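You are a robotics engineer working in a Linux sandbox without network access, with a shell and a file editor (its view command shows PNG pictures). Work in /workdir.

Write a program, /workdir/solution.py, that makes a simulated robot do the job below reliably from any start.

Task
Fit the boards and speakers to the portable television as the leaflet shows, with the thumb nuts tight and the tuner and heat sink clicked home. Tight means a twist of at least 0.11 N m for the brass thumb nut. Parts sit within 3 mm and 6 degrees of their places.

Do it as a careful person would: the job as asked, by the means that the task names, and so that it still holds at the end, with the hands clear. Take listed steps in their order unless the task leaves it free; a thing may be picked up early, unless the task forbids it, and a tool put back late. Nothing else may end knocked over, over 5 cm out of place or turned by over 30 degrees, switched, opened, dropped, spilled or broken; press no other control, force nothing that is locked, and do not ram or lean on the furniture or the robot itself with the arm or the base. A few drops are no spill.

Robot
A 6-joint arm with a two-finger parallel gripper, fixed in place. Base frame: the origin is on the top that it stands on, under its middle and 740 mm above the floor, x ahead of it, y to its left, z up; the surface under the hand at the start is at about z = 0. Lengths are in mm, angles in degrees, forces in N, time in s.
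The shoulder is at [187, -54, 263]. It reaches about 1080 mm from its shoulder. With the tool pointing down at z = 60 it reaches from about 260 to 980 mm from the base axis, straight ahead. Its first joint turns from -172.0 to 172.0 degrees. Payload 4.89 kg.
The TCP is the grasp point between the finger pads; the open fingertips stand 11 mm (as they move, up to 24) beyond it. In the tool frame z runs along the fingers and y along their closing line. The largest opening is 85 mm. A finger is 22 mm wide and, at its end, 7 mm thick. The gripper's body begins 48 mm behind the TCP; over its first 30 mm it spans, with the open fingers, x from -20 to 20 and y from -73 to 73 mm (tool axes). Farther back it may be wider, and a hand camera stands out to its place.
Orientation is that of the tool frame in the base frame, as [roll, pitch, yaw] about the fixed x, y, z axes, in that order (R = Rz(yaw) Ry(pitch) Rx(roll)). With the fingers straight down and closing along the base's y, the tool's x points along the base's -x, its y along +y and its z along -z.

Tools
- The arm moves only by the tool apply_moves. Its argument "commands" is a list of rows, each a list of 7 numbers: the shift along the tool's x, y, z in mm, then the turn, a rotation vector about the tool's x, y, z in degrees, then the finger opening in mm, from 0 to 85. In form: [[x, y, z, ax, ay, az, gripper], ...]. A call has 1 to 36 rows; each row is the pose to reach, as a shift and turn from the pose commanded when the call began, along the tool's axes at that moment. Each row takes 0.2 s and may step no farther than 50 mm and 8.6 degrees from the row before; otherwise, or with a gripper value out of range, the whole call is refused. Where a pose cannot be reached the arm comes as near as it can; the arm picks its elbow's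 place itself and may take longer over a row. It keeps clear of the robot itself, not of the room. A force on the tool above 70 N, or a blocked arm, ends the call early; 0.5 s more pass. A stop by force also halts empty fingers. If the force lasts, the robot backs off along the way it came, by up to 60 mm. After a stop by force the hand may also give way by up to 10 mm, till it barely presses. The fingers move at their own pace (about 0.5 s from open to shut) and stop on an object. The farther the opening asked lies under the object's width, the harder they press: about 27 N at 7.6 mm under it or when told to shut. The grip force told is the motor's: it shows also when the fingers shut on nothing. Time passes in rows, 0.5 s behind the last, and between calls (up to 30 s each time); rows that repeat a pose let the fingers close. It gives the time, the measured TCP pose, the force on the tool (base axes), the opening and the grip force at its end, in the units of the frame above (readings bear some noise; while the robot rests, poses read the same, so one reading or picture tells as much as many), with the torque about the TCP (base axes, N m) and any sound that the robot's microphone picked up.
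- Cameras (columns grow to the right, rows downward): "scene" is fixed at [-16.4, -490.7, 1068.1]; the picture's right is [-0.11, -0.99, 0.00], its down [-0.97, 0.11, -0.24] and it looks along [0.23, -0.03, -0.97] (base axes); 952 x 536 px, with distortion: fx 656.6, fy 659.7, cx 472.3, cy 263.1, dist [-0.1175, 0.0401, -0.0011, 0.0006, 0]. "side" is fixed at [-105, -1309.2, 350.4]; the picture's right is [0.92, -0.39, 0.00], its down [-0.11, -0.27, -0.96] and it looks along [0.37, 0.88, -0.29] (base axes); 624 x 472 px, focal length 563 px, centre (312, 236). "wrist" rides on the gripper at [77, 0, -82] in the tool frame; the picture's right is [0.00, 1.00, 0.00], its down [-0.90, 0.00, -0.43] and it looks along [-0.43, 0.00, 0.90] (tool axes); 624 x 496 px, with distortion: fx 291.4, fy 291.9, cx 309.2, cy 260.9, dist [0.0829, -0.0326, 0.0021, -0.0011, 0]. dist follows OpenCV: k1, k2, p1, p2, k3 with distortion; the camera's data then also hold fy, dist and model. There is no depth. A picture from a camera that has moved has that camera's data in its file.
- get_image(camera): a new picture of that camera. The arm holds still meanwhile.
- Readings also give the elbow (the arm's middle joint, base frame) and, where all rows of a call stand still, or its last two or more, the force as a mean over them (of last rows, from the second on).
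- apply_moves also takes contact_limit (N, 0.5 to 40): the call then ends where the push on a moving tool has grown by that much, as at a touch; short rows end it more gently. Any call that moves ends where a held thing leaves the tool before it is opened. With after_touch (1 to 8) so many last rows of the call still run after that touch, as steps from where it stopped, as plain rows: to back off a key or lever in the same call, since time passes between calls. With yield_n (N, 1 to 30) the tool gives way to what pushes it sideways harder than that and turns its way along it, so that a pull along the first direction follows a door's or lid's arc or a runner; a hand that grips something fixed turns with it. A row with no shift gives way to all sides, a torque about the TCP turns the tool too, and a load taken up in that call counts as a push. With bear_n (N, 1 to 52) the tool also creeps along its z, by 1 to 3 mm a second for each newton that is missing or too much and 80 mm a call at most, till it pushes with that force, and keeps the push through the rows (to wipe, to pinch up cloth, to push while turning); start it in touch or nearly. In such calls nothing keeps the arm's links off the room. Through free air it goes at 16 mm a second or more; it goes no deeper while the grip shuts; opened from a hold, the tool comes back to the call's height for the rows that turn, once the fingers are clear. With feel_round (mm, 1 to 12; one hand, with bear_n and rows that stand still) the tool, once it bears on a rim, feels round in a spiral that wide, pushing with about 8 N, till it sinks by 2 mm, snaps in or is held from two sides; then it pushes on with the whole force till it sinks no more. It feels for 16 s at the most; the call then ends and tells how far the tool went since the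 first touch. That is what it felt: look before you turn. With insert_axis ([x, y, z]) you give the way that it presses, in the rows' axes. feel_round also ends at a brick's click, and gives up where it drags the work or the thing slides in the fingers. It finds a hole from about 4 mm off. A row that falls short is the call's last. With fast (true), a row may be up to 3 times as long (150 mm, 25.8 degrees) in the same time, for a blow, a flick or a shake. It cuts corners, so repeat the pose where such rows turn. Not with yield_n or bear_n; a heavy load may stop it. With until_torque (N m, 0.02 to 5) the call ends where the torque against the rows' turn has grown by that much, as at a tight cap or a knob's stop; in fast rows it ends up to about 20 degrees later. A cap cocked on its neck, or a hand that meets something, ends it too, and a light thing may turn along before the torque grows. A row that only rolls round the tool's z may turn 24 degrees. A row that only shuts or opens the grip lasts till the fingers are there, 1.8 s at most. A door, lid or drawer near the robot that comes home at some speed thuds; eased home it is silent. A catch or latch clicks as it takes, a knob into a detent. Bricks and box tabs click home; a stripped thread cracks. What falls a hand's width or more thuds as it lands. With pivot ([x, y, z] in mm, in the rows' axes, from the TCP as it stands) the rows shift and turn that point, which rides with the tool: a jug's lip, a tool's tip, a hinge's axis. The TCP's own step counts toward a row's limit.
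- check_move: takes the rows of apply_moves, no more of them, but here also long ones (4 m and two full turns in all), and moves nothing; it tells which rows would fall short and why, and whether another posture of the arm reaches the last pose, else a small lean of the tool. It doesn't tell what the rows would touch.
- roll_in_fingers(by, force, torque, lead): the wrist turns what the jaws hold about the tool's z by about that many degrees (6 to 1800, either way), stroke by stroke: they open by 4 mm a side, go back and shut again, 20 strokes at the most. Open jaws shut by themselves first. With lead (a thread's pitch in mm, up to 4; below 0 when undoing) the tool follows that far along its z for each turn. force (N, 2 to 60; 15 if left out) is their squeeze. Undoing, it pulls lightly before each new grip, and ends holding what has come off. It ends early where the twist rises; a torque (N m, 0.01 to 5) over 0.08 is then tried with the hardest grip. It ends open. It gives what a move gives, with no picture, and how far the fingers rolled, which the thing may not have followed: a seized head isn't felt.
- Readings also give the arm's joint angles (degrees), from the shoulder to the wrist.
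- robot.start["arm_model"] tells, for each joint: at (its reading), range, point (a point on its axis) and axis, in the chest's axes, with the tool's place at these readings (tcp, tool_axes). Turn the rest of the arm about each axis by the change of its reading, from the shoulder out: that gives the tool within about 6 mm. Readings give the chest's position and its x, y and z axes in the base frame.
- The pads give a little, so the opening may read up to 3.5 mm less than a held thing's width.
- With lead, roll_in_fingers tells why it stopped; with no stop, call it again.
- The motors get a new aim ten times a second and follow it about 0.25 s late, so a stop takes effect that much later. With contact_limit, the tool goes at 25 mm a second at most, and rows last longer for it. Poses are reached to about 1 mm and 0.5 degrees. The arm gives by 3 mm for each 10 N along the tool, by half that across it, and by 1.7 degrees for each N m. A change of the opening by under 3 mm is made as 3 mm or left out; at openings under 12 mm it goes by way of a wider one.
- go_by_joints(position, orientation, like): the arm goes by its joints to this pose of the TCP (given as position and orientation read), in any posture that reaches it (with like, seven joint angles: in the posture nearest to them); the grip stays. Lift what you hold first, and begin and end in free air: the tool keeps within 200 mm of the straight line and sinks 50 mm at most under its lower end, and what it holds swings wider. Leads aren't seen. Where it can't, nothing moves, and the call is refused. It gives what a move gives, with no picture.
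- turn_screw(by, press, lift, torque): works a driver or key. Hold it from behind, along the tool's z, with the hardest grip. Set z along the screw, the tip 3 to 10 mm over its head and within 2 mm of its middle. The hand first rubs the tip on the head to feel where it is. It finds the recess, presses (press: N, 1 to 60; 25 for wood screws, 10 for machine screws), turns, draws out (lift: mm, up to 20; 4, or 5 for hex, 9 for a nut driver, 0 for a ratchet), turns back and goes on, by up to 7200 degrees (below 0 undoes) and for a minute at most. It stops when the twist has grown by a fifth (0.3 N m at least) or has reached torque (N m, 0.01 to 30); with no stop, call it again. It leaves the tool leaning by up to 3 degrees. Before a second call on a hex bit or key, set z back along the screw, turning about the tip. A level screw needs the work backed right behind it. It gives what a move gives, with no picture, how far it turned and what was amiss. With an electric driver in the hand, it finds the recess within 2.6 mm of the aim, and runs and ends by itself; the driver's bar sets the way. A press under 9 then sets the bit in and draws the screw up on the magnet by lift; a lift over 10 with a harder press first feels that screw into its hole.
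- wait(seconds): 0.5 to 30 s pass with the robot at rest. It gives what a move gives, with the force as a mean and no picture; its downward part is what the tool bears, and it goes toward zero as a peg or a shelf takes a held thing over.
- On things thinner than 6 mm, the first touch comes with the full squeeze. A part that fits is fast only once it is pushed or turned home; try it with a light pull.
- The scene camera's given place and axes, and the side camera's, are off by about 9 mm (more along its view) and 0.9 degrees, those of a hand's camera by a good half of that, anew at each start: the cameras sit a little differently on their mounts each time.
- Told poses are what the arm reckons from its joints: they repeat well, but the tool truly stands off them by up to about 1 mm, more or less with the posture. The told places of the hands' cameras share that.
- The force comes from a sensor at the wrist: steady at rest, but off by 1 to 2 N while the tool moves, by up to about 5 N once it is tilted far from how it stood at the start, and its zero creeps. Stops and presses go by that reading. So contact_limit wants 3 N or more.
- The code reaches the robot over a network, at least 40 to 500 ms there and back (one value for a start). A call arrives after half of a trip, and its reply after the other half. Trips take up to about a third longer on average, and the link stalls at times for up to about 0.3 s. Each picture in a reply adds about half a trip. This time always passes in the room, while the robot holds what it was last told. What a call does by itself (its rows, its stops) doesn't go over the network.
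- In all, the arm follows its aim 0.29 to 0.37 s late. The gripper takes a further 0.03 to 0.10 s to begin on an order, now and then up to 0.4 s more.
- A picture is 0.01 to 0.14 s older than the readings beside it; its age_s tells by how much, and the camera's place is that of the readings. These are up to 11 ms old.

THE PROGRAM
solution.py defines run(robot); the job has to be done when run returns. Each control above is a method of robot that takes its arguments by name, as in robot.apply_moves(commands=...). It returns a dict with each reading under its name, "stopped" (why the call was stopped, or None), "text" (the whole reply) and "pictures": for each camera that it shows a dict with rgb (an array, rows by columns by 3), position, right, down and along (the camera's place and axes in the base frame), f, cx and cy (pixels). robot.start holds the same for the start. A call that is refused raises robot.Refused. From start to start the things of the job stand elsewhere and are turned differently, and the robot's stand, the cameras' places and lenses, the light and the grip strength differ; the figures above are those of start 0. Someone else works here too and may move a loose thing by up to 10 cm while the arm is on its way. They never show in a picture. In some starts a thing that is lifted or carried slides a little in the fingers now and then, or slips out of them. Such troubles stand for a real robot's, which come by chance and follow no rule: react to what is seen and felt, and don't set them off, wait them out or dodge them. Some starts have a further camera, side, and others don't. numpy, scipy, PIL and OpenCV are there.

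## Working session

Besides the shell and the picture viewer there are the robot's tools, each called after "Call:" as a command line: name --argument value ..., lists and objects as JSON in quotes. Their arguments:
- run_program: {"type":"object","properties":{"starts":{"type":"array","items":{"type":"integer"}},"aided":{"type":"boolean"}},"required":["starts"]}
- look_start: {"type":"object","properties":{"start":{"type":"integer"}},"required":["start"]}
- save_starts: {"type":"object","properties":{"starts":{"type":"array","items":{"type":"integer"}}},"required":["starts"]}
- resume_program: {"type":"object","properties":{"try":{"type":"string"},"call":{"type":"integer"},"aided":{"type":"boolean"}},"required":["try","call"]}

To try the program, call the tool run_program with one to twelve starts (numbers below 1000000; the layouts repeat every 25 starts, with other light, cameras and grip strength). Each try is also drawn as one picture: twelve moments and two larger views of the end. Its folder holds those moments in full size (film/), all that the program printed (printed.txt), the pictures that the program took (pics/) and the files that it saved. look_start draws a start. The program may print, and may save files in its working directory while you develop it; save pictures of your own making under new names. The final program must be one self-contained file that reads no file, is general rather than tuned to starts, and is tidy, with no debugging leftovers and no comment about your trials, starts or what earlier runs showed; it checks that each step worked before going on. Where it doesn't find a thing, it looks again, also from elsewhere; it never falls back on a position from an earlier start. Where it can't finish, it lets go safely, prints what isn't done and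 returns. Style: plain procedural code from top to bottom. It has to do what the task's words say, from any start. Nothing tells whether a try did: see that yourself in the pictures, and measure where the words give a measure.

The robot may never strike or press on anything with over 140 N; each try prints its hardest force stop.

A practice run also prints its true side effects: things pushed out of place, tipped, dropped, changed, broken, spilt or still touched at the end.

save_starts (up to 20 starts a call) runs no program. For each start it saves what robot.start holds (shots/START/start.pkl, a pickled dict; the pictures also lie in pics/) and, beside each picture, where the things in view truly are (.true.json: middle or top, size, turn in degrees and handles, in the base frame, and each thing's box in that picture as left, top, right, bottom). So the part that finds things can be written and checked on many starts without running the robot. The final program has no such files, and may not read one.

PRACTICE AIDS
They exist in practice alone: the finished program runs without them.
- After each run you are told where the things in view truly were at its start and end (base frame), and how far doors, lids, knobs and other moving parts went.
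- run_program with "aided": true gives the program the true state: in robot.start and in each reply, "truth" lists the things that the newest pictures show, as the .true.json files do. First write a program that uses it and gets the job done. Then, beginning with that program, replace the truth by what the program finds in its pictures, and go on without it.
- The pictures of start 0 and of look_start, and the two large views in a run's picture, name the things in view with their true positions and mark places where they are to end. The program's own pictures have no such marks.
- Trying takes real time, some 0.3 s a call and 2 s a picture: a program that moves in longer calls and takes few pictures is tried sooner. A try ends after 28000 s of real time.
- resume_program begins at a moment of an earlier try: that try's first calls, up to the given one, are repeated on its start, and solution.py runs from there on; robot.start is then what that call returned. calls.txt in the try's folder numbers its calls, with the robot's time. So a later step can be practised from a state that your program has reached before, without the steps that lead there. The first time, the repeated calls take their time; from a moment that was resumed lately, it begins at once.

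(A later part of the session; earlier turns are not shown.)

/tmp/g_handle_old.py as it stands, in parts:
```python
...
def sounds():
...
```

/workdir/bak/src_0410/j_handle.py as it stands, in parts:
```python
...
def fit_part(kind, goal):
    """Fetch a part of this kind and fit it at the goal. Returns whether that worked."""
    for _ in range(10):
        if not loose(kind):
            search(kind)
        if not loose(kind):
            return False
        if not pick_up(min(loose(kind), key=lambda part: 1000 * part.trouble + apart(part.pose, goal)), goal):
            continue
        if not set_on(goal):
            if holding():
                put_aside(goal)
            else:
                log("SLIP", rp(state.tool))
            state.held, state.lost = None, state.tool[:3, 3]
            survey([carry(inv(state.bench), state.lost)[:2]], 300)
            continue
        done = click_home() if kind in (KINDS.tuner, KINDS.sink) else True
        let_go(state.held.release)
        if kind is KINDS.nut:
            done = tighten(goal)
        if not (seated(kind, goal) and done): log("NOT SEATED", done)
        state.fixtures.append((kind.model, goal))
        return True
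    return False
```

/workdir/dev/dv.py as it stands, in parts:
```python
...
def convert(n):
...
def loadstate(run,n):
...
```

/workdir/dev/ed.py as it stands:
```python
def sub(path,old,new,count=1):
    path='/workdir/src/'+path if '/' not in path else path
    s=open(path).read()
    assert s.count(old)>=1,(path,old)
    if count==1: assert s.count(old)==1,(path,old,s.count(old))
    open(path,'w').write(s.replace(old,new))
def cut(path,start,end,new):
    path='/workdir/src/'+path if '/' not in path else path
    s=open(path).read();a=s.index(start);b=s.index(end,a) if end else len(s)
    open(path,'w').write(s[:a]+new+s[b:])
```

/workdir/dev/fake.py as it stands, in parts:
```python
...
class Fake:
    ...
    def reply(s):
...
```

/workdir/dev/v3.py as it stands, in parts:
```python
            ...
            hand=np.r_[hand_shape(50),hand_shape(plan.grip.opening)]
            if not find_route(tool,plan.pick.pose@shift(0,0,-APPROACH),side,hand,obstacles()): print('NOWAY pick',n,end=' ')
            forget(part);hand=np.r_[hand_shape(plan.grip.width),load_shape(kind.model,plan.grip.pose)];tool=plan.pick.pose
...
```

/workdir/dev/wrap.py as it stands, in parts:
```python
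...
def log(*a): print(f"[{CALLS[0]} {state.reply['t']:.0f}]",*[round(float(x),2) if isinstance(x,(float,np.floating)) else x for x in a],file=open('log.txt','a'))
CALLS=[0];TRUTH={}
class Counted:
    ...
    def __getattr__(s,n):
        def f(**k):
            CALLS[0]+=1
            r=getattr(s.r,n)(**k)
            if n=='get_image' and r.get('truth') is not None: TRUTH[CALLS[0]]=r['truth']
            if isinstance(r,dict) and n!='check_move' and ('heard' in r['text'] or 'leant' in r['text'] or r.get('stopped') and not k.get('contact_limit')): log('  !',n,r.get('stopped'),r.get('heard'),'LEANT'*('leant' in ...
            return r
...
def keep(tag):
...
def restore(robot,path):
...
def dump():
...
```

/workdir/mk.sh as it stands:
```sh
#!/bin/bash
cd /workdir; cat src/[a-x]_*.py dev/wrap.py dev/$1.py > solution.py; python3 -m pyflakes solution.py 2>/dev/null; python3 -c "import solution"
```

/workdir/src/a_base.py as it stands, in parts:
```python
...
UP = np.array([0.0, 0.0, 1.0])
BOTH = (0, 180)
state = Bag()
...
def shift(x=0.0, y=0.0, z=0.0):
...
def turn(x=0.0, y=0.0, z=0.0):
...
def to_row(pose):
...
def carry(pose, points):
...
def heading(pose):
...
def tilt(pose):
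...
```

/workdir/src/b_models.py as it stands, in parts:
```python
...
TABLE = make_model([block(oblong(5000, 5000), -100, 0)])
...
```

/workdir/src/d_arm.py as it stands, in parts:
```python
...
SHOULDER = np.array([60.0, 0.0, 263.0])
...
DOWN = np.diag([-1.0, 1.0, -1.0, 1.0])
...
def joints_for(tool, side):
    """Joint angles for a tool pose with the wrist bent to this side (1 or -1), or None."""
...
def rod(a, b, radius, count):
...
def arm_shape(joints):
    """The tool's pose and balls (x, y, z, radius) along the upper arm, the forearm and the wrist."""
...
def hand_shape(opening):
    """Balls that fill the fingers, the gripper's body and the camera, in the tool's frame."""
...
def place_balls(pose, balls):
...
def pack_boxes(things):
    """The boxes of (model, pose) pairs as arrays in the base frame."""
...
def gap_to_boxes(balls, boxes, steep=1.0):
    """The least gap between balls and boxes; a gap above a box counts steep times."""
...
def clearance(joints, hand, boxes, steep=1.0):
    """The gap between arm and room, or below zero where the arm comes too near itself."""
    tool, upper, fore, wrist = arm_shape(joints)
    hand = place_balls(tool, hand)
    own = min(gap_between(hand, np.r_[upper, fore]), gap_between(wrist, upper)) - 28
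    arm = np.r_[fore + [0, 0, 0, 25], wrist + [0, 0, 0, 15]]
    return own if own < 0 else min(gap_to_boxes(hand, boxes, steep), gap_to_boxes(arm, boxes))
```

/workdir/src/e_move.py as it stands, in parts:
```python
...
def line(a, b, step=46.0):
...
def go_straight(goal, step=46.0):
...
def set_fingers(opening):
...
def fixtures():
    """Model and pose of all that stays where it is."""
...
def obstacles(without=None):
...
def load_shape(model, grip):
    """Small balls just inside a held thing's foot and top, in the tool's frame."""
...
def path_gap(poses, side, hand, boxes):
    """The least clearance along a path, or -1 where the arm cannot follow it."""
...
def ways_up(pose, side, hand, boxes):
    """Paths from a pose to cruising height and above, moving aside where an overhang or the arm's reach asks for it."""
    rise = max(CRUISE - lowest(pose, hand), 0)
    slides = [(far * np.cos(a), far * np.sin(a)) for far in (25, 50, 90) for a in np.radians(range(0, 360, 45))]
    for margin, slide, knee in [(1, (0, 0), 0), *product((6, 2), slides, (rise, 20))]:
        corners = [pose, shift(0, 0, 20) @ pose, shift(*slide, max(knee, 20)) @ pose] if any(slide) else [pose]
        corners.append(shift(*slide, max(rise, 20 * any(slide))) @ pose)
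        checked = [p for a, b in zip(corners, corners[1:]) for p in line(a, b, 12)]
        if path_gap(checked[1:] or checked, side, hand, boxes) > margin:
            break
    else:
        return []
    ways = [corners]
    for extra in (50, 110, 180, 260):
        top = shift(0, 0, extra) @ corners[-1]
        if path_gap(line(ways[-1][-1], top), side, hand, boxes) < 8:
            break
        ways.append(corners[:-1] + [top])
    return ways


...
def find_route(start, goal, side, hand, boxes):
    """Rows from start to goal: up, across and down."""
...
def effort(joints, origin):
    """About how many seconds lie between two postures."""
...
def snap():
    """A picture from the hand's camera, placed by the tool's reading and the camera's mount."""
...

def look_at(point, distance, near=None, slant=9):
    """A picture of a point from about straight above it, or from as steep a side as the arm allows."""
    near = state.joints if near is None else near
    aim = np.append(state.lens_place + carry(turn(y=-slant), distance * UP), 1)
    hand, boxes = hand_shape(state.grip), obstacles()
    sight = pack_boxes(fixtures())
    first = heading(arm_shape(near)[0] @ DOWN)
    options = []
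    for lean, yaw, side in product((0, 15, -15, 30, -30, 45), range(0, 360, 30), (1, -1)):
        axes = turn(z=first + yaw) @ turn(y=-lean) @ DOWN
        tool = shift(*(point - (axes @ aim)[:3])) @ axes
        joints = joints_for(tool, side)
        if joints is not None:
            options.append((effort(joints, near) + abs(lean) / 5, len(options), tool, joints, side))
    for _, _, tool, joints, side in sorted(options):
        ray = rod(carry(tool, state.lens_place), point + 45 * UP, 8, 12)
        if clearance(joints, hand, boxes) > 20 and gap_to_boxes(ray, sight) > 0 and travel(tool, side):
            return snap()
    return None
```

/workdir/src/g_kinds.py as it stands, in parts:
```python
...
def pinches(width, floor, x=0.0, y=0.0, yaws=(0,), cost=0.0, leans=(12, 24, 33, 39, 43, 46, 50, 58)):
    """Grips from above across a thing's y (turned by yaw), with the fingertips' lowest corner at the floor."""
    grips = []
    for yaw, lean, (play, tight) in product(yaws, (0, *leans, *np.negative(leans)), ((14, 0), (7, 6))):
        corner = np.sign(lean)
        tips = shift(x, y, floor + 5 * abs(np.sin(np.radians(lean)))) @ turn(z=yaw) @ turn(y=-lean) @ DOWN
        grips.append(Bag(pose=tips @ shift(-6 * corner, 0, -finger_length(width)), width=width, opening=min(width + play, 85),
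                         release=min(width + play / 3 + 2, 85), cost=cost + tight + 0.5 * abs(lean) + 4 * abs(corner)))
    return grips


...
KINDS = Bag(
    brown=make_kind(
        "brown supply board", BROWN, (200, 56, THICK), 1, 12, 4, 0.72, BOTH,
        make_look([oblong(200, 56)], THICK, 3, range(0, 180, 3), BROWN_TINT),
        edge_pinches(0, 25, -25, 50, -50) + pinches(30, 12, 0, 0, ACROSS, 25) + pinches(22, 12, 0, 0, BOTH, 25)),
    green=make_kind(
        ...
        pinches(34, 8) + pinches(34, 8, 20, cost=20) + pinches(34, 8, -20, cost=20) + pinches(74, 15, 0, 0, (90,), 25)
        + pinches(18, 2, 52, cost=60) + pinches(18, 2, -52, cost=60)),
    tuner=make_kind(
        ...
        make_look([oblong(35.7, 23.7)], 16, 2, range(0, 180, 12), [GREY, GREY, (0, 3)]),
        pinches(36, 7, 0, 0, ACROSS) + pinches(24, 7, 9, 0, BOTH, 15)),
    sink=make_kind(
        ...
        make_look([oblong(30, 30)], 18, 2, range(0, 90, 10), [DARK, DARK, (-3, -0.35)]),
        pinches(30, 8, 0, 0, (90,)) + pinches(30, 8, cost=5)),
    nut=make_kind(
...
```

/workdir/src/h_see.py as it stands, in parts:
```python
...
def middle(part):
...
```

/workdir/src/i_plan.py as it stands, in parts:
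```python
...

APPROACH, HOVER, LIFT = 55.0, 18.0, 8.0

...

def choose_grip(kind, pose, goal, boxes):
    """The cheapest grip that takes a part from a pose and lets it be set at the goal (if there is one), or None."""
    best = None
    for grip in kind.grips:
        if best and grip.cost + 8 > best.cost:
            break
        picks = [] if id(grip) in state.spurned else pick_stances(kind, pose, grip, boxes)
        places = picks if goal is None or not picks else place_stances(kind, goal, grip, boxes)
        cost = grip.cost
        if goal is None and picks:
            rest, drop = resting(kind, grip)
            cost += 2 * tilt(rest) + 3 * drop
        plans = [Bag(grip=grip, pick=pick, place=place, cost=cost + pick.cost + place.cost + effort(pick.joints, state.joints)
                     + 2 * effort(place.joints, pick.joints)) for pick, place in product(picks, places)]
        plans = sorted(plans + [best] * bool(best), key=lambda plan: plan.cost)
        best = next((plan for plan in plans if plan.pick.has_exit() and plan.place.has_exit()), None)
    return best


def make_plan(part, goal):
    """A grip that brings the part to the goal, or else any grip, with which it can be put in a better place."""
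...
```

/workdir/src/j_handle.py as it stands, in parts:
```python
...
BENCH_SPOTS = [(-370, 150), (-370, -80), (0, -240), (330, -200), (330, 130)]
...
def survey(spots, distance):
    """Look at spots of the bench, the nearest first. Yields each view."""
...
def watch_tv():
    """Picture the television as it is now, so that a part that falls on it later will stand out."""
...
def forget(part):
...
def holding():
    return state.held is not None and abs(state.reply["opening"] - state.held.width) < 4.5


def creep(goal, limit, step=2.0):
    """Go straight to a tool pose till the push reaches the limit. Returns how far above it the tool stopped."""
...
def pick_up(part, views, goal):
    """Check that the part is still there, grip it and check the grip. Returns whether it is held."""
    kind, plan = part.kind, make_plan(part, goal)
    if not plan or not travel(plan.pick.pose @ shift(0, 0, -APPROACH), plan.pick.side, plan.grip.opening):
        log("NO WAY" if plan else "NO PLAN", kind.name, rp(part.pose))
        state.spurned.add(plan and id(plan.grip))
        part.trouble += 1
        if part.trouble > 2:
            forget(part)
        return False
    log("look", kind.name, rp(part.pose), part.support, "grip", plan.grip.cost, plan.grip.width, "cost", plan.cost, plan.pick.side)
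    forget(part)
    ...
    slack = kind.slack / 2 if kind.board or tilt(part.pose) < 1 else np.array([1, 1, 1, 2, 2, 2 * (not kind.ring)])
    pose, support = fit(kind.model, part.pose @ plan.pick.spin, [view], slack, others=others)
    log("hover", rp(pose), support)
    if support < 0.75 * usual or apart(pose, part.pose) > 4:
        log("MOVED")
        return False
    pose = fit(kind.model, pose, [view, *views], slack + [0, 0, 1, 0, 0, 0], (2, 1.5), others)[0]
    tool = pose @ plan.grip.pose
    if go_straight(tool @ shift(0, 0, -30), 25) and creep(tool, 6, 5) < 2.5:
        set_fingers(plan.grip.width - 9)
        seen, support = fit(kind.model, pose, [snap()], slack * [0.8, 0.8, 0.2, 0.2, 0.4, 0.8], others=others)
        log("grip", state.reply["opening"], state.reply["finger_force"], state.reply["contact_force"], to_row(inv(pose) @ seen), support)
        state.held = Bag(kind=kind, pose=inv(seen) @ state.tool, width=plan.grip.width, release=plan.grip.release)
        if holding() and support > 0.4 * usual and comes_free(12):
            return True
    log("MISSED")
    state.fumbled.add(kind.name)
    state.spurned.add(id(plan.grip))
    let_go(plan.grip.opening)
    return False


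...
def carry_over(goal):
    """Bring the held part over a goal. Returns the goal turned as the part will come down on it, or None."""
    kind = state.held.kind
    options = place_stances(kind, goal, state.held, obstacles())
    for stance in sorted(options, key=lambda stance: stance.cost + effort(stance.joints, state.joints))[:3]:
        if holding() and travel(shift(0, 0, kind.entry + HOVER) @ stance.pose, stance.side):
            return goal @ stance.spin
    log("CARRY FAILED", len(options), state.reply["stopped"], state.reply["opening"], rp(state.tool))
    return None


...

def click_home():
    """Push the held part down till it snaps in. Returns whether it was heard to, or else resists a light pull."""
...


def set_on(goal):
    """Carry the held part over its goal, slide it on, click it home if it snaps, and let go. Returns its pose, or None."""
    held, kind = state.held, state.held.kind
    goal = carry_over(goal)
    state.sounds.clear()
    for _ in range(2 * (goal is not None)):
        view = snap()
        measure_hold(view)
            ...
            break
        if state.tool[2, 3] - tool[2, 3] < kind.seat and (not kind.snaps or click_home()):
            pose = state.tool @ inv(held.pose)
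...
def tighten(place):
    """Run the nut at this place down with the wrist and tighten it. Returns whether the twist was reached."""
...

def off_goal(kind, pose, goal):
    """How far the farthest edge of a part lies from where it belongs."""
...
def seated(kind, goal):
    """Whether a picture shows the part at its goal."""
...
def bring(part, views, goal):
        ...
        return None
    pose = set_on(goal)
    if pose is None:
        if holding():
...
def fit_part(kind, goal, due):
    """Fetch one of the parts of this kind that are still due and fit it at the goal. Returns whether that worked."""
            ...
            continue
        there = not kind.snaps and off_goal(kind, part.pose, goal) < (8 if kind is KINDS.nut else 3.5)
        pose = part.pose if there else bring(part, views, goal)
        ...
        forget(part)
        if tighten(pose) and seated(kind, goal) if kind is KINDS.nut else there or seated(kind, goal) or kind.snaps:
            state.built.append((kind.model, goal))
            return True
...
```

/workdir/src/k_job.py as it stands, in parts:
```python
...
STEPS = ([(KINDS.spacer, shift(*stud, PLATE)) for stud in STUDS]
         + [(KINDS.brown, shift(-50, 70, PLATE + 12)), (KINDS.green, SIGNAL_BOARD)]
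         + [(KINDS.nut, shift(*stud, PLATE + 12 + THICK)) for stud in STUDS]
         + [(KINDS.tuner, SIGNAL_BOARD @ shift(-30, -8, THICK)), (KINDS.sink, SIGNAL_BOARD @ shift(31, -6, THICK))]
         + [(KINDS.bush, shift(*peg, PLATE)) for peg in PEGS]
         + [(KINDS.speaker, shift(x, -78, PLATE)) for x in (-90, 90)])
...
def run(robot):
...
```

```bash
cd /workdir/dev && grep -E "joint angles|leant|hardest" ../runs/022_start287/printed.txt | head -20; cat > z5.py <<'E'
from dv import *
loadstate('021_start287',16)
things=[(TABLE,np.eye(4))]+fixtures()
for j in ([-28.5,90.5,18.6,154.8,108.7,-162.4],[-28.7,93.5,12.5,152.1,108.5,-162.5],[ -28.,83.2,32.5,160.6,109.1,-161.9]):
    tool,upper,fore,wrist=arm_shape(np.array(j))
    for nm,b in (('upper',upper[8:]),('fore',fore),('wrist',wrist)):
        g=sorted((round(gap_to_boxes(b,pack_boxes([t])),1),k) for k,t in enumerate(things))[:2]
        print(nm,g,np.argmin([gap_to_boxes(b[i:i+1],pack_boxes([things[g[0][1]]])) for i in range(len(b))]),end='; ')
    print()
E
python3 z5.py
```

```text
joint angles: [-28.5, 90.5, 0.0, 18.6, 154.8, 108.7, -162.4]
the forearm leant on something, up to 41 N
hardest press of base, trunk or arm so far: 41 N
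joint angles: [-28.7, 93.5, 0.0, 12.5, 152.1, 108.5, -162.5]
upper [(np.float64(101.0), 1), (np.float64(192.7), 2)] 0; fore [(np.float64(20.8), 12), (np.float64(31.1), 16)] 11; wrist [(np.float64(20.8), 12), (np.float64(29.4), 16)] 0; 
upper [(np.float64(101.0), 1), (np.float64(172.4), 2)] 0; fore [(np.float64(18.8), 12), (np.float64(31.8), 16)] 11; wrist [(np.float64(18.8), 12), (np.float64(27.4), 16)] 0; 
upper [(np.float64(101.0), 1), (np.float64(203.0), 0)] 0; fore [(np.float64(33.1), 12), (np.float64(41.7), 16)] 11; wrist [(np.float64(33.1), 12), (np.float64(41.7), 16)] 0; 
```

```bash
cd /workdir/dev && python3 - <<'E'
from ed import *
sub('d_arm.py','''    arm = np.r_[fore + [0, 0, 0, 25], wrist + [0, 0, 0, 15]]
    return own if own < 0 else min(gap_to_boxes(hand, boxes, steep), gap_to_boxes(arm, boxes))
''','''    if own < 0:
        return own
    wrist_gap = gap_to_boxes(wrist, boxes)
    return min(gap_to_boxes(hand, boxes, steep), gap_to_boxes(fore, boxes) - 25, max(wrist_gap - 15, (wrist_gap - 5) / 4))
''')
E
cat > mc.py <<'E'
# random tight places: can the part be looked at, gripped, and carried?
from dv import *
import dv,time
RUNS=['021_start275','023_start301','018_start227','023_start304','024_start330','024_start333','024_start334','024_start335','024_start336','023_start312','024_start338','017_start214']
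seed,count=int(sys.argv[1]),int(sys.argv[2]);only=list(map(int,sys.argv[3:]))
def home(side): return shift(60,0)@turn(z=-70)@shift(400,0,240)@DOWN@turn(z=1 if side>0 else 179)
def travel(goal,side,opening=None):
    hand=np.r_[hand_shape(state.grip),hand_shape(opening or state.grip)]
    if state.held: hand=np.r_[hand,load_shape(state.held.kind.model,state.held.pose)]
    start=state.tool
    if side!=state.side:
        if not ways_up(start,state.side,hand,obstacles()): return False
        start=home(side)
    if not find_route(start,goal,side,hand,obstacles()): return False
    state.tool=state.aim=goal;state.side=side;state.joints=joints_for(goal,side);state.grip=opening or state.grip;return True
dv.travel=travel;dv.snap=lambda:True
def case(n):
    r=np.random.default_rng(n);run=RUNS[n%len(RUNS)];name=['nut','tuner','sink','speaker','tuner','sink','nut'][r.integers(7)]
    step={'nut':6+r.integers(4),'tuner':10,'sink':11,'speaker':16+r.integers(2)}[name]
    loadstate(run,0);convert(step);kind=getattr(KINDS,name);state.parts=[];state.held=None
    while True:
        u=r.random()
        x,y=(r.uniform(225,340),r.uniform(150,265)) if u<.6 else (r.uniform(200,465),r.uniform(-30,150)) if u<.85 else (r.uniform(-150,200),r.uniform(135,150))
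        if name=='speaker' and u>.85: x,y=r.uniform(-450,-250),r.uniform(100,265)
        pose=state.tv@shift(x,y)@turn(z=r.uniform(0,360))
        if gap_to_boxes(place_balls(pose,load_shape(kind.model,np.eye(4))),pack_boxes(fixtures()),.3)>(7 if name=='nut' else 12) and norm(pose[:2,3]-SHOULDER[:2])>300: break
    part=Bag(kind=kind,pose=pose,support=.8,trouble=0);state.parts=[part]
    state.tool=state.aim=home(1);state.side=1;state.joints=joints_for(state.tool,1);state.grip=30
    return run,part,state.tv@STEPS[step][1],f'{n} {run[4:]} {name} ({x:.0f},{y:.0f},{heading(inv(state.tv)@pose):.0f}) r{norm(pose[:2,3]-SHOULDER[:2]):.0f}'
if __name__=='__main__':
  for n in only or range(seed,seed+count):
    t0=time.time();run,part,goal,label=case(n);kind=part.kind;out=[]
    if not look_at(middle(part),165+kind.radius,None,25): out.append('NOLOOK1')
    plan=make_plan(part,goal)
    if not look_at(part.pose[:3,3],190+.7*kind.radius,plan and plan.pick.joints): out.append('NOLOOK2')
    if not plan: out.append('NOPLAN')
    else:
        if plan.place is plan.pick or norm(plan.place.pose[:3,3]-plan.pick.pose[:3,3])<30: out.append('aside')
        if not travel(getattr(plan.pick,'hover',plan.pick.pose@shift(0,0,-55)),plan.pick.side,plan.grip.opening): out.append('NOWAY')
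        elif 'aside' not in out:
            forget(part);state.tool=shift(0,0,LIFT)@plan.pick.pose;state.grip=plan.grip.width;state.held=Bag(kind=kind,pose=plan.grip.pose)
            if not travel(shift(0,0,kind.entry+HOVER)@plan.place.pose,plan.place.side): out.append('NOCARRY')
    print(label,*out,plan and f'g{plan.grip.cost:.0f} c{plan.cost:.0f}',f'{time.time()-t0:.0f}s',flush=True)
E
(timeout 560 python3 mc.py 0 100 > mc0.txt 2>&1 & timeout 560 python3 mc.py 100 100 > mc1.txt 2>&1; wait); wc -l mc0.txt mc1.txt; cat mc0.txt mc1.txt | grep -E "NO|aside|Error"
```

```text
 100 mc0.txt
 100 mc1.txt
 200 total
8 start336 sink (316,250,141) r615 NOPLAN None 4s
24 start275 sink (283,215,-155) r838 NOPLAN None 2s
27 start304 nut (262,257,-76) r721 NOLOOK1 g10 c24 1s
32 start336 nut (262,229,-10) r618 NOLOOK1 g10 c30 12s
47 start214 nut (237,261,115) r660 NOLOOK1 g24 c35 3s
48 start275 nut (305,225,-49) r862 NOLOOK1 g0 c14 2s
51 start304 sink (251,240,78) r702 NOPLAN None 3s
67 start335 sink (259,219,155) r845 NOPLAN None 2s
68 start336 speaker (285,220,64) r600 NOPLAN None 5s
70 start338 tuner (336,235,165) r919 NOPLAN None 1s
72 start275 nut (290,239,-173) r856 NOLOOK1 NOPLAN None 9s
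82 start338 sink (260,259,52) r870 NOLOOK1 NOPLAN None 2s
96 start275 sink (281,211,-113) r834 NOPLAN None 2s
120 start275 sink (300,216,-157) r853 NOPLAN None 2s
122 start227 nut (249,245,-178) r813 NOLOOK1 g10 c19 1s
129 start312 speaker (-291,250,129) r1100 NOLOOK1 NOPLAN None 1s
130 start338 sink (272,237,164) r866 NOPLAN None 2s
132 start275 sink (333,262,105) r905 NOLOOK1 NOPLAN None 2s
136 start330 nut (268,246,-178) r718 NOLOOK1 g0 c6 1s
146 start227 nut (264,254,57) r830 NOLOOK1 g10 c20 1s
159 start304 nut (258,264,138) r723 NOLOOK1 g16 c21 2s
180 start275 tuner (336,249,73) r900 NOLOOK1 NOPLAN None 1s
```

```bash
cd /workdir/dev && cat > z6.py <<'E'
import sys
cases=list(map(int,sys.argv[1:]));sys.argv=['',0,0]
from mc import *
def why(j,hand):
    things=[(TABLE,np.eye(4))]+fixtures()
    tool,upper,fore,wrist=arm_shape(j);out=[]
    for nm,b,st in (('hand',place_balls(tool,hand),3),('fore',fore,1),('wrist',wrist,1)):
        g=[(gap_to_boxes(b,pack_boxes([t]),st),k) for k,t in enumerate(things) if not(nm=='hand' and k==0)];m=min(g)
        kk=np.argmin([gap_to_boxes(b[i:i+1],pack_boxes([things[m[1]]]),st) for i in range(len(b))])
        if m[0]<30: out.append(f'{nm} {m[0]:.0f} ({m[1]},{(hand[kk][:3].round() if nm=="hand" else kk)})')
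    return out
for n in cases:
    run,part,goal,label=case(n);boxes=obstacles(part);print(label);res=[]
    for grip in part.kind.grips:
        if grip.cost>60: break
        hand=np.r_[hand_shape(grip.opening),hand_shape(grip.width+2)]
        for spin,side in product(part.kind.spins,(1,-1)):
            tool=part.pose@spin@grip.pose;j=joints_for(tool,side)
            if j is None: continue
            g=[path_gap([tool@shift(0,0,-a)],side,hand,boxes) for a in (0,25,55)]
            res.append((g[0],g,grip,tool,side,j,hand))
    res.sort(key=lambda r:-r[0])
    for _,g,grip,tool,side,j,hand in res[:3]:
        print('   ',grip.cost,grip.opening,round(180-tilt(tool)),round(heading(inv(state.tv)@tool)),side,np.round(g,1),len(ways_up(tool,side,hand,boxes)),len(ways_up(tool@shift(0,0,-25),side,hand,boxes)),*why(j,hand))
E
python3 z6.py 8 24 51 67 68 70 72 82 96 120 130 132 180
```

```text
8 start336 sink (316,250,141) r615
    16.0 44 24 -129 1 [  4.4  -6.2 -13.5] 0 0 hand 4 (6,[   0.    0. -145.]) wrist 24 (6,10)
    22.0 37 24 -129 1 [  4.4  -6.2 -13.5] 0 0 hand 4 (6,[   0.    0. -145.]) wrist 24 (6,10)
    16.0 44 24 51 1 [  4.4  -6.2 -13.5] 0 0 hand 4 (5,[  82.    0. -100.]) wrist 24 (6,10)
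24 start275 sink (283,215,-155) r838
    5.0 44 0 -155 1 [0.3 2.8 3.9] 1 1 hand 5 (6,[   0.    0. -105.]) wrist 6 (6,10)
    11.0 37 0 -155 1 [0.3 2.8 3.9] 1 1 hand 5 (6,[   0.    0. -105.]) wrist 6 (6,10)
    16.0 44 24 -65 1 [-0.5 -4.8 12.6] 0 5 hand -0 (5,[  0. -57. -80.])
51 start304 sink (251,240,78) r702
    27.0 44 46 -12 -1 [-0.6 -2.2 -4. ] 0 0 hand -42 (6,[   0.    0. -105.]) fore 25 (6,11) wrist -40 (6,3)
    33.0 37 46 -12 -1 [-0.6 -2.2 -4. ] 0 0 hand -42 (6,[   0.    0. -105.]) fore 25 (6,11) wrist -40 (6,3)
    21.0 44 24 -102 1 [ -5.6  -7.2 -10.2] 0 0 hand 8 (6,[   0.    0. -105.]) wrist -17 (6,5)
67 start335 sink (259,219,155) r845
    21.0 44 24 155 1 [ 1.4 11.9 -1. ] 2 1 hand 1 (5,[ -48.    0. -105.]) wrist 15 (5,10)
    27.0 37 24 155 1 [ 1.4 11.9 -1. ] 2 1 hand 1 (5,[ -48.    0. -105.]) wrist 15 (5,10)
    22.0 37 24 -115 1 [-7.8 -7.  14.6] 0 5 hand -8 (6,[  7.  38. -29.])
68 start336 speaker (285,220,64) r600
    20.0 48 0 64 1 [ 4.5 -5.4 -5.3] 0 0 hand 5 (5,[  0.  57. -80.]) wrist 22 (6,10)
    26.0 41 0 64 1 [ 4.5 -5.4 -5.3] 0 0 hand 5 (5,[  0.  57. -80.]) wrist 22 (6,10)
    20.0 48 0 -116 1 [ 4.5 -5.4 -5.3] 0 0 hand 5 (5,[  0. -57. -80.]) wrist 22 (6,10)
70 start338 tuner (336,235,165) r919
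    35.5 38 33 -15 1 [ -9.3 -22.7 -38.8] 0 0 hand -9 (6,[   0.    0. -145.]) wrist -29 (6,10)
    41.5 31 33 -15 1 [ -9.3 -22.7 -38.8] 0 0 hand -9 (6,[   0.    0. -145.]) wrist -29 (6,10)
    27.0 50 46 75 1 [-12. -12.   6.] 0 0 hand -12 (5,[  7.  45. -31.])
72 start275 nut (290,239,-173) r856
    10.0 33.4 12 -53 1 [ 2.   3.3 -1.8] 1 1 hand 3 (6,[  0.  57. -80.]) wrist 13 (5,10)
    10.0 33.4 12 127 1 [ 2.  -6.2 -2.9] 0 0 hand 3 (6,[  0. -57. -80.]) wrist 13 (5,10)
    16.0 26.4 12 -53 1 [ 2.   3.3 -1.8] 1 1 hand 3 (6,[  0.  57. -80.]) wrist 13 (5,10)
82 start338 sink (260,259,52) r870
    5.0 44 0 -128 1 [  0.5   0.4 -12.4] 0 0 hand 6 (6,[   0.    0. -105.]) wrist 7 (6,10)
    5.0 44 0 52 1 [  0.5   0.4 -12.4] 0 0 hand 5 (6,[ -48.    0. -105.]) wrist 7 (6,10)
    11.0 37 0 -128 1 [  0.5   0.4 -12.4] 0 0 hand 6 (6,[   0.    0. -105.]) wrist 7 (6,10)
96 start275 sink (281,211,-113) r834
    15.0 44 12 67 1 [  1.  -14.2 -12.1] 0 0 hand 4 (6,[  0. -57. -80.]) wrist 9 (6,6)
    15.0 44 12 -113 1 [  1.  -14.2 -12.1] 0 0 hand 4 (6,[  0.  57. -80.]) wrist 9 (6,6)
    21.0 37 12 67 1 [  1.  -14.2 -12.1] 0 0 hand 4 (6,[  0. -57. -80.]) wrist 9 (6,6)
120 start275 sink (300,216,-157) r853
    5.0 44 0 -157 1 [-1.5 -1.5 -1.5] 0 0 hand -2 (5,[ -48.    0. -105.]) wrist 23 (6,10)
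    11.0 37 0 -157 1 [-1.5 -1.5 -1.5] 0 0 hand -2 (5,[ -48.    0. -105.]) wrist 23 (6,10)
    0.0 44 0 113 1 [-3.5 -2.9 -2.9] 0 0 hand -3 (6,[  0. -57. -80.]) wrist 23 (6,10)
130 start338 sink (272,237,164) r866
    31.5 37 43 -106 1 [ 1.7 -0.5 24.1] 5 5 hand 2 (6,[  7.  38. -29.])
    31.5 37 43 74 1 [ 1.7 -0.5 24.1] 5 5 hand 2 (6,[ -7. -38. -29.])
    29.5 37 39 74 1 [ 1.6 -2.1 24.9] 5 5 hand 2 (6,[  0. -49. -62.])
132 start275 sink (333,262,105) r905
    15.0 44 12 105 1 [ -9.4 -14.4  -1. ] 0 0 hand -9 (4,[  82.    0. -100.]) wrist -23 (6,5)
    21.0 37 12 105 1 [ -9.4 -14.4  -1. ] 0 0 hand -9 (4,[  82.    0. -100.]) wrist -23 (6,5)
    15.0 44 12 -75 1 [-9.5 -8.2 -1. ] 0 0 hand -9 (5,[  82.    0. -100.]) wrist -23 (6,5)
180 start275 tuner (336,249,73) r900
    27.0 50 46 -17 1 [ -9.8 -16.9 -29.8] 0 0 hand -6 (6,[   0.    0. -145.]) fore 21 (6,11) wrist -34 (6,2)
    27.0 50 46 163 1 [ -9.8 -16.9 -29.8] 0 0 hand -6 (6,[   0.    0. -145.]) fore 21 (6,11) wrist -34 (6,2)
    33.0 43 46 -17 1 [ -9.8 -16.9 -29.8] 0 0 hand -6 (6,[   0.    0. -145.]) fore 21 (6,11) wrist -34 (6,2)
```

```bash
cd /workdir/dev && python3 - <<'E'
from ed import *
sub('g_kinds.py','''release=min(width + play / 3 + 2, 85), cost=cost + tight + 0.5 * abs(lean) + 4 * abs(corner)))
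    return grips
''','''release=min(width + play / 3 + 2, 85), shut=width - 9, firm=True,
                         cost=cost + tight + 0.5 * abs(lean) + 4 * abs(corner)))
    return grips


def skew_pinches(length, width, floor, yaws):
    """Grips askew to a thing's sides, which either turn it square or take it by its corners to a better place."""
    grips = []
    for yaw in (yaw for yaw in yaws if yaw % 90):
        s, c = np.abs([np.sin(np.radians(yaw)), np.cos(np.radians(yaw))])
        span = min(length * s + width * c, (width + 22 * s) / c)
        for grip in pinches(span, floor, 0, 0, (yaw,), 55, (12, 24, 33, 41, 49)):
            grips.append(Bag(**{**vars(grip), "shut": width - 9, "firm": False}))
    return grips
''')
sub('g_kinds.py','''pinches(18, 2, -52, cost=60)),''','''pinches(18, 2, -52, cost=60) + skew_pinches(74, 34, 14, range(-30, 31, 15))),''')
sub('g_kinds.py','''pinches(24, 7, 9, 0, BOTH, 15)),''','''pinches(24, 7, 9, 0, BOTH, 15) + skew_pinches(36, 24, 7, range(0, 360, 15))),''')
sub('g_kinds.py','''pinches(30, 8, cost=5)),''','''pinches(30, 8, cost=5) + skew_pinches(30, 30, 8, range(0, 180, 15))),''')
cut('i_plan.py','APPROACH, HOVER','def choose_grip','''HOVER, LIFT = 18.0, 8.0


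def stances(kind, pose, grip, stand_offs, lift, hand, boxes):
    """The ways to stand at a part's pose with a grip and at one of the stand-offs from it, each with a cost for tight room."""
    def has_exit(tool, away, side):
        laden = np.r_[hand_shape(grip.width), load_shape(kind.model, grip.pose)]
        return ways_up(away, side, hand, boxes) and ways_up(shift(0, 0, lift) @ tool, side, laden, boxes)

    found = []
    for spin, side in product(kind.spins[::12] if kind.ring and tilt(pose) > 20 else kind.spins, (1, -1)):
        tool = pose @ spin @ grip.pose
        room = path_gap([tool], side, hand, boxes) if tool[2, 2] < -0.45 else -1
        for k, away in enumerate(stand_offs(tool) if room > 0.8 else ()):
            gap = min(room, path_gap(line(tool, away, 15), side, hand, boxes))
            if gap > 0.8:
                found.append(Bag(spin=spin, pose=tool, away=away, side=side, joints=joints_for(tool, side),
                                 cost=40 * np.exp(-gap / 2.5) + 12 * k, has_exit=cache(partial(has_exit, tool, away, side))))
            if gap > 8:
                break
    return found


def pick_stances(kind, pose, grip, boxes):
    def stand_offs(tool):
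        return tool @ shift(0, 0, -55), tool @ shift(0, 0, -32), shift(0, 0, 32) @ tool

    return stances(kind, pose, grip, stand_offs, LIFT, np.r_[hand_shape(grip.opening), hand_shape(grip.width + 2)], boxes)


def place_stances(kind, goal, grip, boxes):
    lift = kind.entry + HOVER
    return stances(kind, goal, grip, lambda tool: [shift(0, 0, lift) @ tool], lift, hand_shape(grip.release), boxes)


''')
sub('i_plan.py','''        picks = [] if id(grip) in state.spurned else pick_stances(kind, pose, grip, boxes)
''','''        usable = id(grip) not in state.spurned and (grip.firm or goal is None)
        picks = pick_stances(kind, pose, grip, boxes) if usable else []
''')
sub('i_plan.py','''        places = picks if goal is None or not picks else place_stances(kind, goal, grip, boxes)
''','''        places = place_stances(kind, goal, grip, boxes) if picks and goal is not None else None
''')
sub('i_plan.py','''2 * effort(place.joints, pick.joints)) for pick, place in product(picks, places)]''','''2 * effort(place.joints, pick.joints)) for pick in picks for place in ([pick] if places is None else places)]''')
sub('j_handle.py','travel(plan.pick.pose @ shift(0, 0, -APPROACH), plan.pick.side','travel(plan.pick.away, plan.pick.side')
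sub('j_handle.py','''    if go_straight(tool @ shift(0, 0, -30), 25) and creep(tool, 6, 5) < 2.5:
        set_fingers(plan.grip.width - 9)
''','''    back = to_row(inv(plan.pick.pose) @ plan.pick.away)[:3]
    if go_straight(tool @ shift(*30 * back / norm(back)), 25) and creep(tool, 6, 5) < 2.5:
        set_fingers(plan.grip.shut)
''')
sub('j_handle.py','''        state.held = Bag(kind=kind, pose=inv(seen) @ state.tool, width=plan.grip.width, release=plan.grip.release)
''','''        state.held = Bag(**{**vars(plan.grip), "kind": kind, "pose": inv(seen) @ state.tool})
''')
sub('j_handle.py','''abs(state.reply["opening"] - state.held.width) < 4.5''','''state.held.shut + 4.5 < state.reply["opening"] < state.held.width + 4.5''')
sub('j_handle.py','''    pose = set_on(goal)
''','''    pose = set_on(goal) if state.held.firm else None
''')
sub('j_handle.py','travel(shift(0, 0, kind.entry + HOVER) @ stance.pose, stance.side)','travel(stance.away, stance.side)')
sub('e_move.py','''for far in (25, 50, 90) for a in''','''for far in (25, 50, 90, 150) for a in''')
sub('e_move.py','''    for margin, slide, knee in [(1, (0, 0), 0), *product((6, 2), slides, (rise, 20))]:
        corners = [pose, shift(0, 0, 20) @ pose, shift(*slide, max(knee, 20)) @ pose] if any(slide) else [pose]
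''','''    for (margin, first), slide, knee in [((1, 0), (0, 0), 0), *product(((6, 20), (2, 20), (1, 2)), slides, (rise, 0))]:
        corners = [pose, shift(0, 0, first) @ pose, shift(*slide, max(knee, first)) @ pose] if any(slide) else [pose]
''')
sub('e_move.py','shift(*slide, max(rise, 20 * any(slide))) @ pose','shift(*slide, max(rise, first)) @ pose')
cut('e_move.py','def look_at(',None,'''def look_at(point, distance, near=None, slant=9):
    """A picture of a point from about straight above it, or from as steep a side and as near as the arm allows."""
    near = state.joints if near is None else near
    hand, boxes = hand_shape(state.grip), obstacles()
    sight = pack_boxes(fixtures())
    first = heading(arm_shape(near)[0] @ DOWN)
    for stretch, berth in ((1, 20), (1, 6), (1.3, 6), (1.7, 6)):
        aim, options = np.append(state.lens_place + carry(turn(y=-slant), stretch * distance * UP), 1), []
        for lean, yaw, side in product((0, 15, -15, 30, -30, 45), range(0, 360, 30 if berth > 10 else 15), (1, -1)):
            axes = turn(z=first + yaw) @ turn(y=-lean) @ DOWN
            tool = shift(*(point - (axes @ aim)[:3])) @ axes
            joints = joints_for(tool, side)
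            if joints is not None:
                options.append((effort(joints, near) + abs(lean) / 5, len(options), tool, joints, side))
        for _, _, tool, joints, side in sorted(options):
            ray = rod(carry(tool, state.lens_place), point + 45 * UP, 8, 12)
            if clearance(joints, hand, boxes) > berth and gap_to_boxes(ray, sight) > 0 and travel(tool, side):
                return snap()
    return None


''')
sub('/workdir/dev/mc.py',"getattr(plan.pick,'hover',plan.pick.pose@shift(0,0,-55))","plan.pick.away")
sub('/workdir/dev/v3.py',"plan.pick.pose@shift(0,0,-APPROACH)","plan.pick.away")
sub('/workdir/dev/mc.py',"f'g{plan.grip.cost:.0f} c","f'{\"\" if plan.grip.firm else \"skew \"}g{plan.grip.cost:.0f} c")
E
(timeout 560 python3 mc.py 0 0 8 24 27 32 47 48 51 67 68 70 72 > mc0.txt 2>&1 & timeout 560 python3 mc.py 0 0 82 96 120 122 129 130 132 136 146 159 180 > mc1.txt 2>&1; wait); cat mc0.txt mc1.txt
```

```text
8 start336 sink (316,250,141) r615 aside skew g65 c104 14s
24 start275 sink (283,215,-155) r838 aside skew g65 c89 3s
27 start304 nut (262,257,-76) r721 g10 c22 2s
32 start336 nut (262,229,-10) r618 g10 c31 11s
47 start214 nut (237,261,115) r660 g24 c34 3s
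48 start275 nut (305,225,-49) r862 g0 c12 2s
51 start304 sink (251,240,78) r702 aside skew g65 c76 2s
67 start335 sink (259,219,155) r845 g21 c62 0s
68 start336 speaker (285,220,64) r600 aside skew g55 c88 3s
70 start338 tuner (336,235,165) r919 aside skew g76 c78 1s
72 start275 nut (290,239,-173) r856 NOWAY g0 c38 10s
82 start338 sink (260,259,52) r870 aside skew g71 c91 3s
96 start275 sink (281,211,-113) r834 aside skew g65 c99 3s
120 start275 sink (300,216,-157) r853 aside skew g55 c68 1s
122 start227 nut (249,245,-178) r813 g10 c20 2s
129 start312 speaker (-291,250,129) r1100 NOPLAN None 1s
130 start338 sink (272,237,164) r866 g30 c78 1s
132 start275 sink (333,262,105) r905 NOPLAN None 2s
136 start330 nut (268,246,-178) r718 g0 c5 1s
146 start227 nut (264,254,57) r830 g10 c18 1s
159 start304 nut (258,264,138) r723 g16 c20 2s
180 start275 tuner (336,249,73) r900 NOPLAN None 2s
```

```bash
cd /workdir/dev && python3 - <<'E'
from ed import *
cut('j_handle.py','def click_home():','def set_on','')
sub('j_handle.py','''slide it on, click it home if it snaps, and let go.''','''slide it on and let go.''')
sub('j_handle.py','''    state.sounds.clear()
    for _ in range(2 * (goal is not None)):''','''    for _ in range(2 * (goal is not None)):''')
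sub('j_handle.py',''' < kind.seat and (not kind.snaps or click_home()):''',''' < kind.seat:''')
sub('j_handle.py','''def off_goal(''','''def click_home(kind, place):
    """Push on the middle of a part with the shut fingertips. Returns whether it was heard to snap in."""
    boxes, options = obstacles(), []
    for grip in pinches(0, kind.size[2], yaws=range(0, 360, 30), leans=(12,)):
        found = stances(kind, place, grip, lambda tool: [shift(0, 0, HOVER) @ tool], HOVER, hand_shape(0), boxes)
        options += [(grip.cost + stance.cost + effort(stance.joints, state.joints), stance) for stance in found]
    for _, stance in sorted(options, key=lambda option: option[0])[:3]:
        if travel(stance.away, stance.side, 0):
            for push in (26, 38):
                if "snap" not in state.sounds:
                    creep(stance.pose, 4)
                    creep(shift(0, 0, -20) @ stance.pose, push, 0.6)
                    go_straight(stance.away)
            break
    return "snap" in state.sounds


def off_goal(''')
sub('j_handle.py','''        there = not kind.snaps and off_goal''','''        state.sounds.clear()
        there = not kind.snaps and off_goal''')
sub('j_handle.py','''        if tighten(pose) and seated(kind, goal) if kind is KINDS.nut else there or seated(kind, goal) or kind.snaps:
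''','''        if kind is KINDS.nut:
            done = tighten(pose) and seated(kind, goal)
        else:
            done = click_home(kind, pose) if kind.snaps else there or seated(kind, goal)
        if done:
''')
sub('/workdir/dev/wrap.py','''            r=getattr(s.r,n)(**k)
''','''            try: r=getattr(s.r,n)(**k)
            except s.Refused as e: CALLS[0]-=1;log('REFUSED',n,str(e)[:300],k if n=='go_by_joints' else '',state.joints);raise
''')
E
cat m8.py m7.py | head -60; grep -h -c go_by ../runs/02*/calls.txt | tr '\n' ' '; grep -n "\[" ../runs/024_start335/log.txt | sed -n '1p' ; grep -E "KEPT (9|10)" ../runs/024_start335/log.txt; sed -n '321,326p' ../runs/024_start335/calls.txt
```

```text
def run(robot):
    robot=Counted(robot);restore(robot,'/workdir/runs/021_start287/state_16.pkl');state.aim=state.tool;state.grip=85
    print(state.joints)
    t=state.aim@shift(0,0,30)
    print(robot.check_move(commands=rows_for(line(state.aim,t,5)))['text'][:600])
    creep(t,6,5);print(state.reply['text'][:900])
    state.aim=state.tool
    go_straight(state.aim@shift(0,0,8),2);print(state.joints,state.reply['text'][:300])
def run(robot):
    robot=Counted(robot);begin(robot);dice=np.random.default_rng(int(abs(robot.start['position'][0])))
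    try:
        if not find_tv() or not calibrate(): print('NO TV');return
        find_leaflet();survey(BENCH_SPOTS,380)
        todo=[p for k in ('tuner','sink','speaker','nut','bush','spacer','green') for p in loose(getattr(KINDS,k))]
        todo=[Bag(kind=p.kind,pose=p.pose) for p in todo]
        for k,old in enumerate(todo):
            near=[p for p in loose(old.kind) if apart(p.pose,old.pose)<20]
            goal=state.tv@[pl for kk,pl in STEPS if kk is old.kind][0]
            if not near or not pick_up(near[0],goal): continue
            held=state.held;options=place_stances(held.kind,goal,held,obstacles())
            st=min(options,key=lambda s:s.cost+effort(s.joints,state.joints))
            hand=np.r_[hand_shape(held.width),load_shape(held.kind.model,held.pose)]
            route=st.side==state.side and find_route(state.aim,shift(0,0,30)@st.pose,st.side,hand,obstacles())
            if not route: let_go(held.release);continue
            slow=k%2
            if slow: route=[p for a,b in zip([state.aim]+route,route) for p in (blend(a,b,.5),b)]
            route=route[:30];n=int(dice.integers(min(3+3*slow,len(route)-2),max(len(route)*0.7,4+3*slow)))
            rows=rows_for(route[:n+3])
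            for r in rows[n:]: r[6]=held.width+8
            note(robot.apply_moves(commands=rows));state.aim=state.tool;state.grip=held.width+8;state.held=None
            at=(route[min(n+1,len(route)-1)]@inv(held.pose))[:3,3]
            if state.reply['opening']<held.width+3: set_fingers(held.width+8)
            log('DROP',held.kind.name,'slow' if slow else 'fast',at)
            view=look_at(at*[1,1,0],330)
            if view is None: continue
            name={'tuner':'silver tuner','heat sink':'black heat sink'}.get(held.kind.name,held.kind.name)
            known=[p.pose[:2,3] for p in state.parts]+done
            new=[t for t in TRUTH.get(view.call,[]) if t['name']==name and all(norm(np.subtract(t['centre'][:2],q))>8 for q in known)]
            if not new: log('LANDED ?');continue
            t=min(new,key=lambda t:norm(np.subtract(t['centre'][:2],at[:2])));done.append(np.array(t['centre'][:2]))
            log('LANDED',name,'slow' if slow else 'fast',t['centre'],'tilt',t['tilt'],'roll',round(norm(np.subtract(t['centre'][:2],at[:2]))))
            state.fixtures.append((held.kind.model,shift(*t['centre'][:2],t['centre'][2]-held.kind.model.boxes[0,5])))
            if t['tilt']>10 or t['centre'][2]>30:
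                look_at(np.array(t['centre'],float),170)
                j=state.joints+[0,0,0,0,0,-100 if state.joints[5]>0 else 100]
                look_at(np.array(t['centre'],float),150,j)
    except Exception:
        import traceback;t=traceback.format_exc();log(t);print('CRASH',t.splitlines()[-1])
    finally: dump()
done=[]
0 1 0 2 6 0 4 0 0 0 2 15 0 4 2 0 0 0 2 1:[4 5] tv -20 [np.float64(0.42), np.float64(0.82), np.float64(0.23), np.float64(0.19)]
[293 991] KEPT 9
[323 1191] KEPT 10
321 1189.2 s check_move
322 1191.2 s apply_moves
323 1191.5 s get_image
324 1192.3 s check_move
325 1194.9 s apply_moves
326 1195.0 s get_image
```

```bash
cd /workdir && cat > dev/rs.tmpl <<'E'
def run(robot):
    robot=Counted(robot);restore(robot,'/workdir/runs/@RUN@/state_@N@.pkl');state.aim=state.tool
    try:
        left=STEPS[@N@:]
        for k in range(@N@,@LAST@+1):
            kind,place=left[0];keep(k)
            if not fit_part(kind,state.tv@place,sum(o is kind for o,_ in left)): print('FAILED',k);break
            left=left[1:]
            if kind.board: state.lookouts=list(survey(BENCH_SPOTS,380))
            watch_tv()
        @EXTRA@
    except Exception:
        import traceback;t=traceback.format_exc();log(t);print('CRASH',t.splitlines()[-1])
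    finally: dump()
E
cat > rs.sh <<'E'
#!/bin/bash
cd /workdir; sed -e "s/@RUN@/$1/g; s/@N@/$2/g; s/@LAST@/$3/g; s/@EXTRA@/${4:-pass}/" dev/rs.tmpl > dev/rs.py; ./mk.sh rs; grep "KEPT $2\$" runs/$1/log.txt
E
chmod +x rs.sh; ./rs.sh 024_start335 10 11 "[(change_side(hand_shape(30),obstacles()),log('side',state.side,state.joints)) for _ in range(2)]"
```

```text
[323 1191] KEPT 10
```

Call:
resume_program --try "024_start335" --call 323

```text
start 335: the program ran to its end; ended at 1334 s after 78 calls; force stops 0; side effects: none; picture: runs/025_start335/film.png
truly, at the start (base frame, mm): white spacer middle [242.0, -815.0, 6.0], turned 139.0 degrees; blue bush middle [238.0, -746.0, 5.0], turned 82.0 degrees; white spacer middle [79.0, -616.0, 6.0], turned 138.0 degrees; blue bush middle [256.0, -689.0, 5.0], turned -180.0 degrees; white spacer middle [146.0, -840.0, 6.0], turned -138.0 degrees; blue bush middle [170.0, -745.0, 5.0], turned 167.0 degrees; white spacer middle [171.0, -664.0, 6.0], turned -71.0 degrees; blue bush middle [146.0, -565.0, 5.0], turned -52.0 degrees; slim speaker middle [465.0, -114.0, 12.0], turned -62.0 degrees; slim speaker middle [491.0, -719.0, 12.0], turned 144.0 degrees; brown supply board middle [282.0, -180.0, 28.0], turned 0.0 degrees; green signal board middle [307.0, 5.0, 10.0], turned -112.0 degrees; brass thumb nut middle [461.0, -531.0, 7.0], turned -176.0 degrees; brass thumb nut middle [304.0, -716.0, 7.0], turned 144.0 degrees; brass thumb nut middle [309.0, -868.0, 7.0], turned -48.0 degrees; brass thumb nut middle [360.0, -825.0, 7.0], turned 147.0 degrees
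truly, at the end (base frame, mm): white spacer middle [315.0, -402.0, 40.0], turned -147.0 degrees; blue bush middle [238.0, -746.0, 5.0], turned 82.0 degrees; white spacer middle [387.0, -478.0, 40.0], turned 140.0 degrees; blue bush middle [256.0, -689.0, 5.0], turned -180.0 degrees; white spacer middle [316.0, -578.0, 40.0], turned -136.0 degrees; blue bush middle [170.0, -745.0, 5.0], turned 167.0 degrees; white spacer middle [387.0, -302.0, 40.0], turned -40.0 degrees; blue bush middle [146.0, -565.0, 5.0], turned -52.0 degrees; slim speaker middle [465.0, -114.0, 12.0], turned -62.0 degrees; slim speaker middle [491.0, -719.0, 12.0], turned 144.0 degrees; brown supply board middle [387.0, -390.0, 58.0], turned -90.0 degrees; green signal board middle [315.0, -489.0, 53.0], turned -90.0 degrees; brass thumb nut middle [387.0, -302.0, 54.0], turned 176.0 degrees; brass thumb nut middle [387.0, -478.0, 54.0], turned 164.0 degrees; brass thumb nut middle [315.0, -578.0, 54.0], turned -105.0 degrees; brass thumb nut middle [315.0, -402.0, 54.0], turned 72.0 degrees
```

```bash
cd /workdir; cut -c1-420 runs/025_start335/log.txt
```

```text
[323 1192] KEPT 10
[328 1201] look tuner [ 309.   -661.65    0.     89.85    0.  ] 0.81 grip 15.0 24 cost 40.73 1
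[329 1201] hover [ 309.71 -661.86    0.     90.09    0.  ] 0.65
[331 1205] creep [0.09 0.78 0.28] [-0.3, 0.9, -0.2]  None
[333 1206] grip 23.9 28.9 [0.0, 0.7, -0.3] [ 0.3  -0.71  0.    0.    0.    0.58] 0.51
[334 1208] creep [-0.11  1.08 -0.42] [-0.4, 0.9, -0.5]  None
[338 1216] hand [-0.38  0.16 -0.11 -0.38  0.02 -0.1 ] 0.65  23.9
[338 1216] tv [ 0.05 -0.3   0.02 -0.02  0.03 -0.03] 0.84
[340 1219] creep [0.1  0.64 5.74] [-0.9, 1.1, 0.5] stopped in row 6: the force on None
[345 1227] creep [-0.31  0.01 -0.04] [-0.9, 1.0, 0.0]  None
[346 1227]   ! apply_moves stopped in row 18: the force on the tool changed by as much as was asked; the commanded pose now lies on the row's line, as far along as the tool got snap  [ 307. -460.   88.]
[346 1231] creep [-0.21  0.01 17.76] [-1.0, 1.2, 1.5] stopped in row 18: the force o snap
[350 1235] KEPT 11
[355 1244] look heat sink [ 345.64 -773.55    0.    114.3     0.  ] 0.73 grip 0.0 30 cost 3.48 1
[356 1244] hover [ 345.28 -773.29    0.    -65.21    0.  ] 0.52
[358 1248] creep [ 0.28 -0.16 -0.47] [-0.6, 0.9, 0.3]  None
[360 1249] grip 30.1 28.5 [-0.8, 0.7, 0.7] [-0.27  0.15  0.    0.    0.    0.86] 0.63
[361 1251] creep [ 0.58  0.14 -0.37] [-0.6, 1.0, -0.2]  None
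[363 1251]   ! apply_moves stopped in row 5: the held thing left the tool; the commanded pose is now the measured one None  [ 346. -773.  110.]
[363 1253] CARRY FAILED 4 stopped in row 5: the held thing left the tool; the commanded pose is now the measured one 20.8 [ 345.9 -773.1  109.5 -155.3  179.9]
[363 1253] SLIP [ 345.9 -773.1  109.5 -155.3  179.9]
[372 1266] stray heat sink [(2, 0.64), (2, 0.64), (2, 0.64), (2, 0.64), (16, 0.5), (16, 0.49), (21, 0.42)] [ 344.15 -770.52    0.47  117.87    2.09] 0.75
[374 1287] look heat sink [ 344.1  -770.2     0.    117.86    0.  ] 0.75 grip 0.0 30 cost 4.91 1
[375 1287] hover [ 344.46 -770.86    0.    118.21    0.  ] 0.53
[377 1291] creep [ 0.01 -0.02 -0.29] [-0.4, 1.0, 0.5]  None
[379 1292] grip 30.1 28.9 [-0.6, 1.1, 0.5] [-0.21  0.12  0.   -0.   -0.    0.69] 0.65
[380 1294] creep [ 0.11 -0.22  0.11] [-0.7, 0.8, -0.3]  None
[383 1300] hand [ 0.12 -0.01 -0.03 -0.01 -0.02  0.05] 0.51  30.1
[383 1300] tv [ 0.04  0.69  0.03  0.   -0.01  0.03] 0.82
[385 1304] creep [-0.41  0.33  5.63] [-0.4, 1.5, -0.8] stopped in row 6: the force on None
[390 1312] creep [-0.01  0.27  0.35] [-0.4, 0.8, 0.0]  None
[391 1312]   ! apply_moves stopped in row 21: the force on the tool changed by as much as was asked; the commanded pose now lies on the row's line, as far along as the tool got snap  [ 309. -521.   91.]
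[391 1317] creep [ 0.19  0.07 18.95] [-0.4, 0.8, 1.3] stopped in row 21: the force o snap
[398 1327] side -1 [-79.7  18.1 100.1 -61.9 -89.9 100.4]
[401 1334] side 1 [-79.6  -7.9 128.9 120.9  90.  100.1]
```

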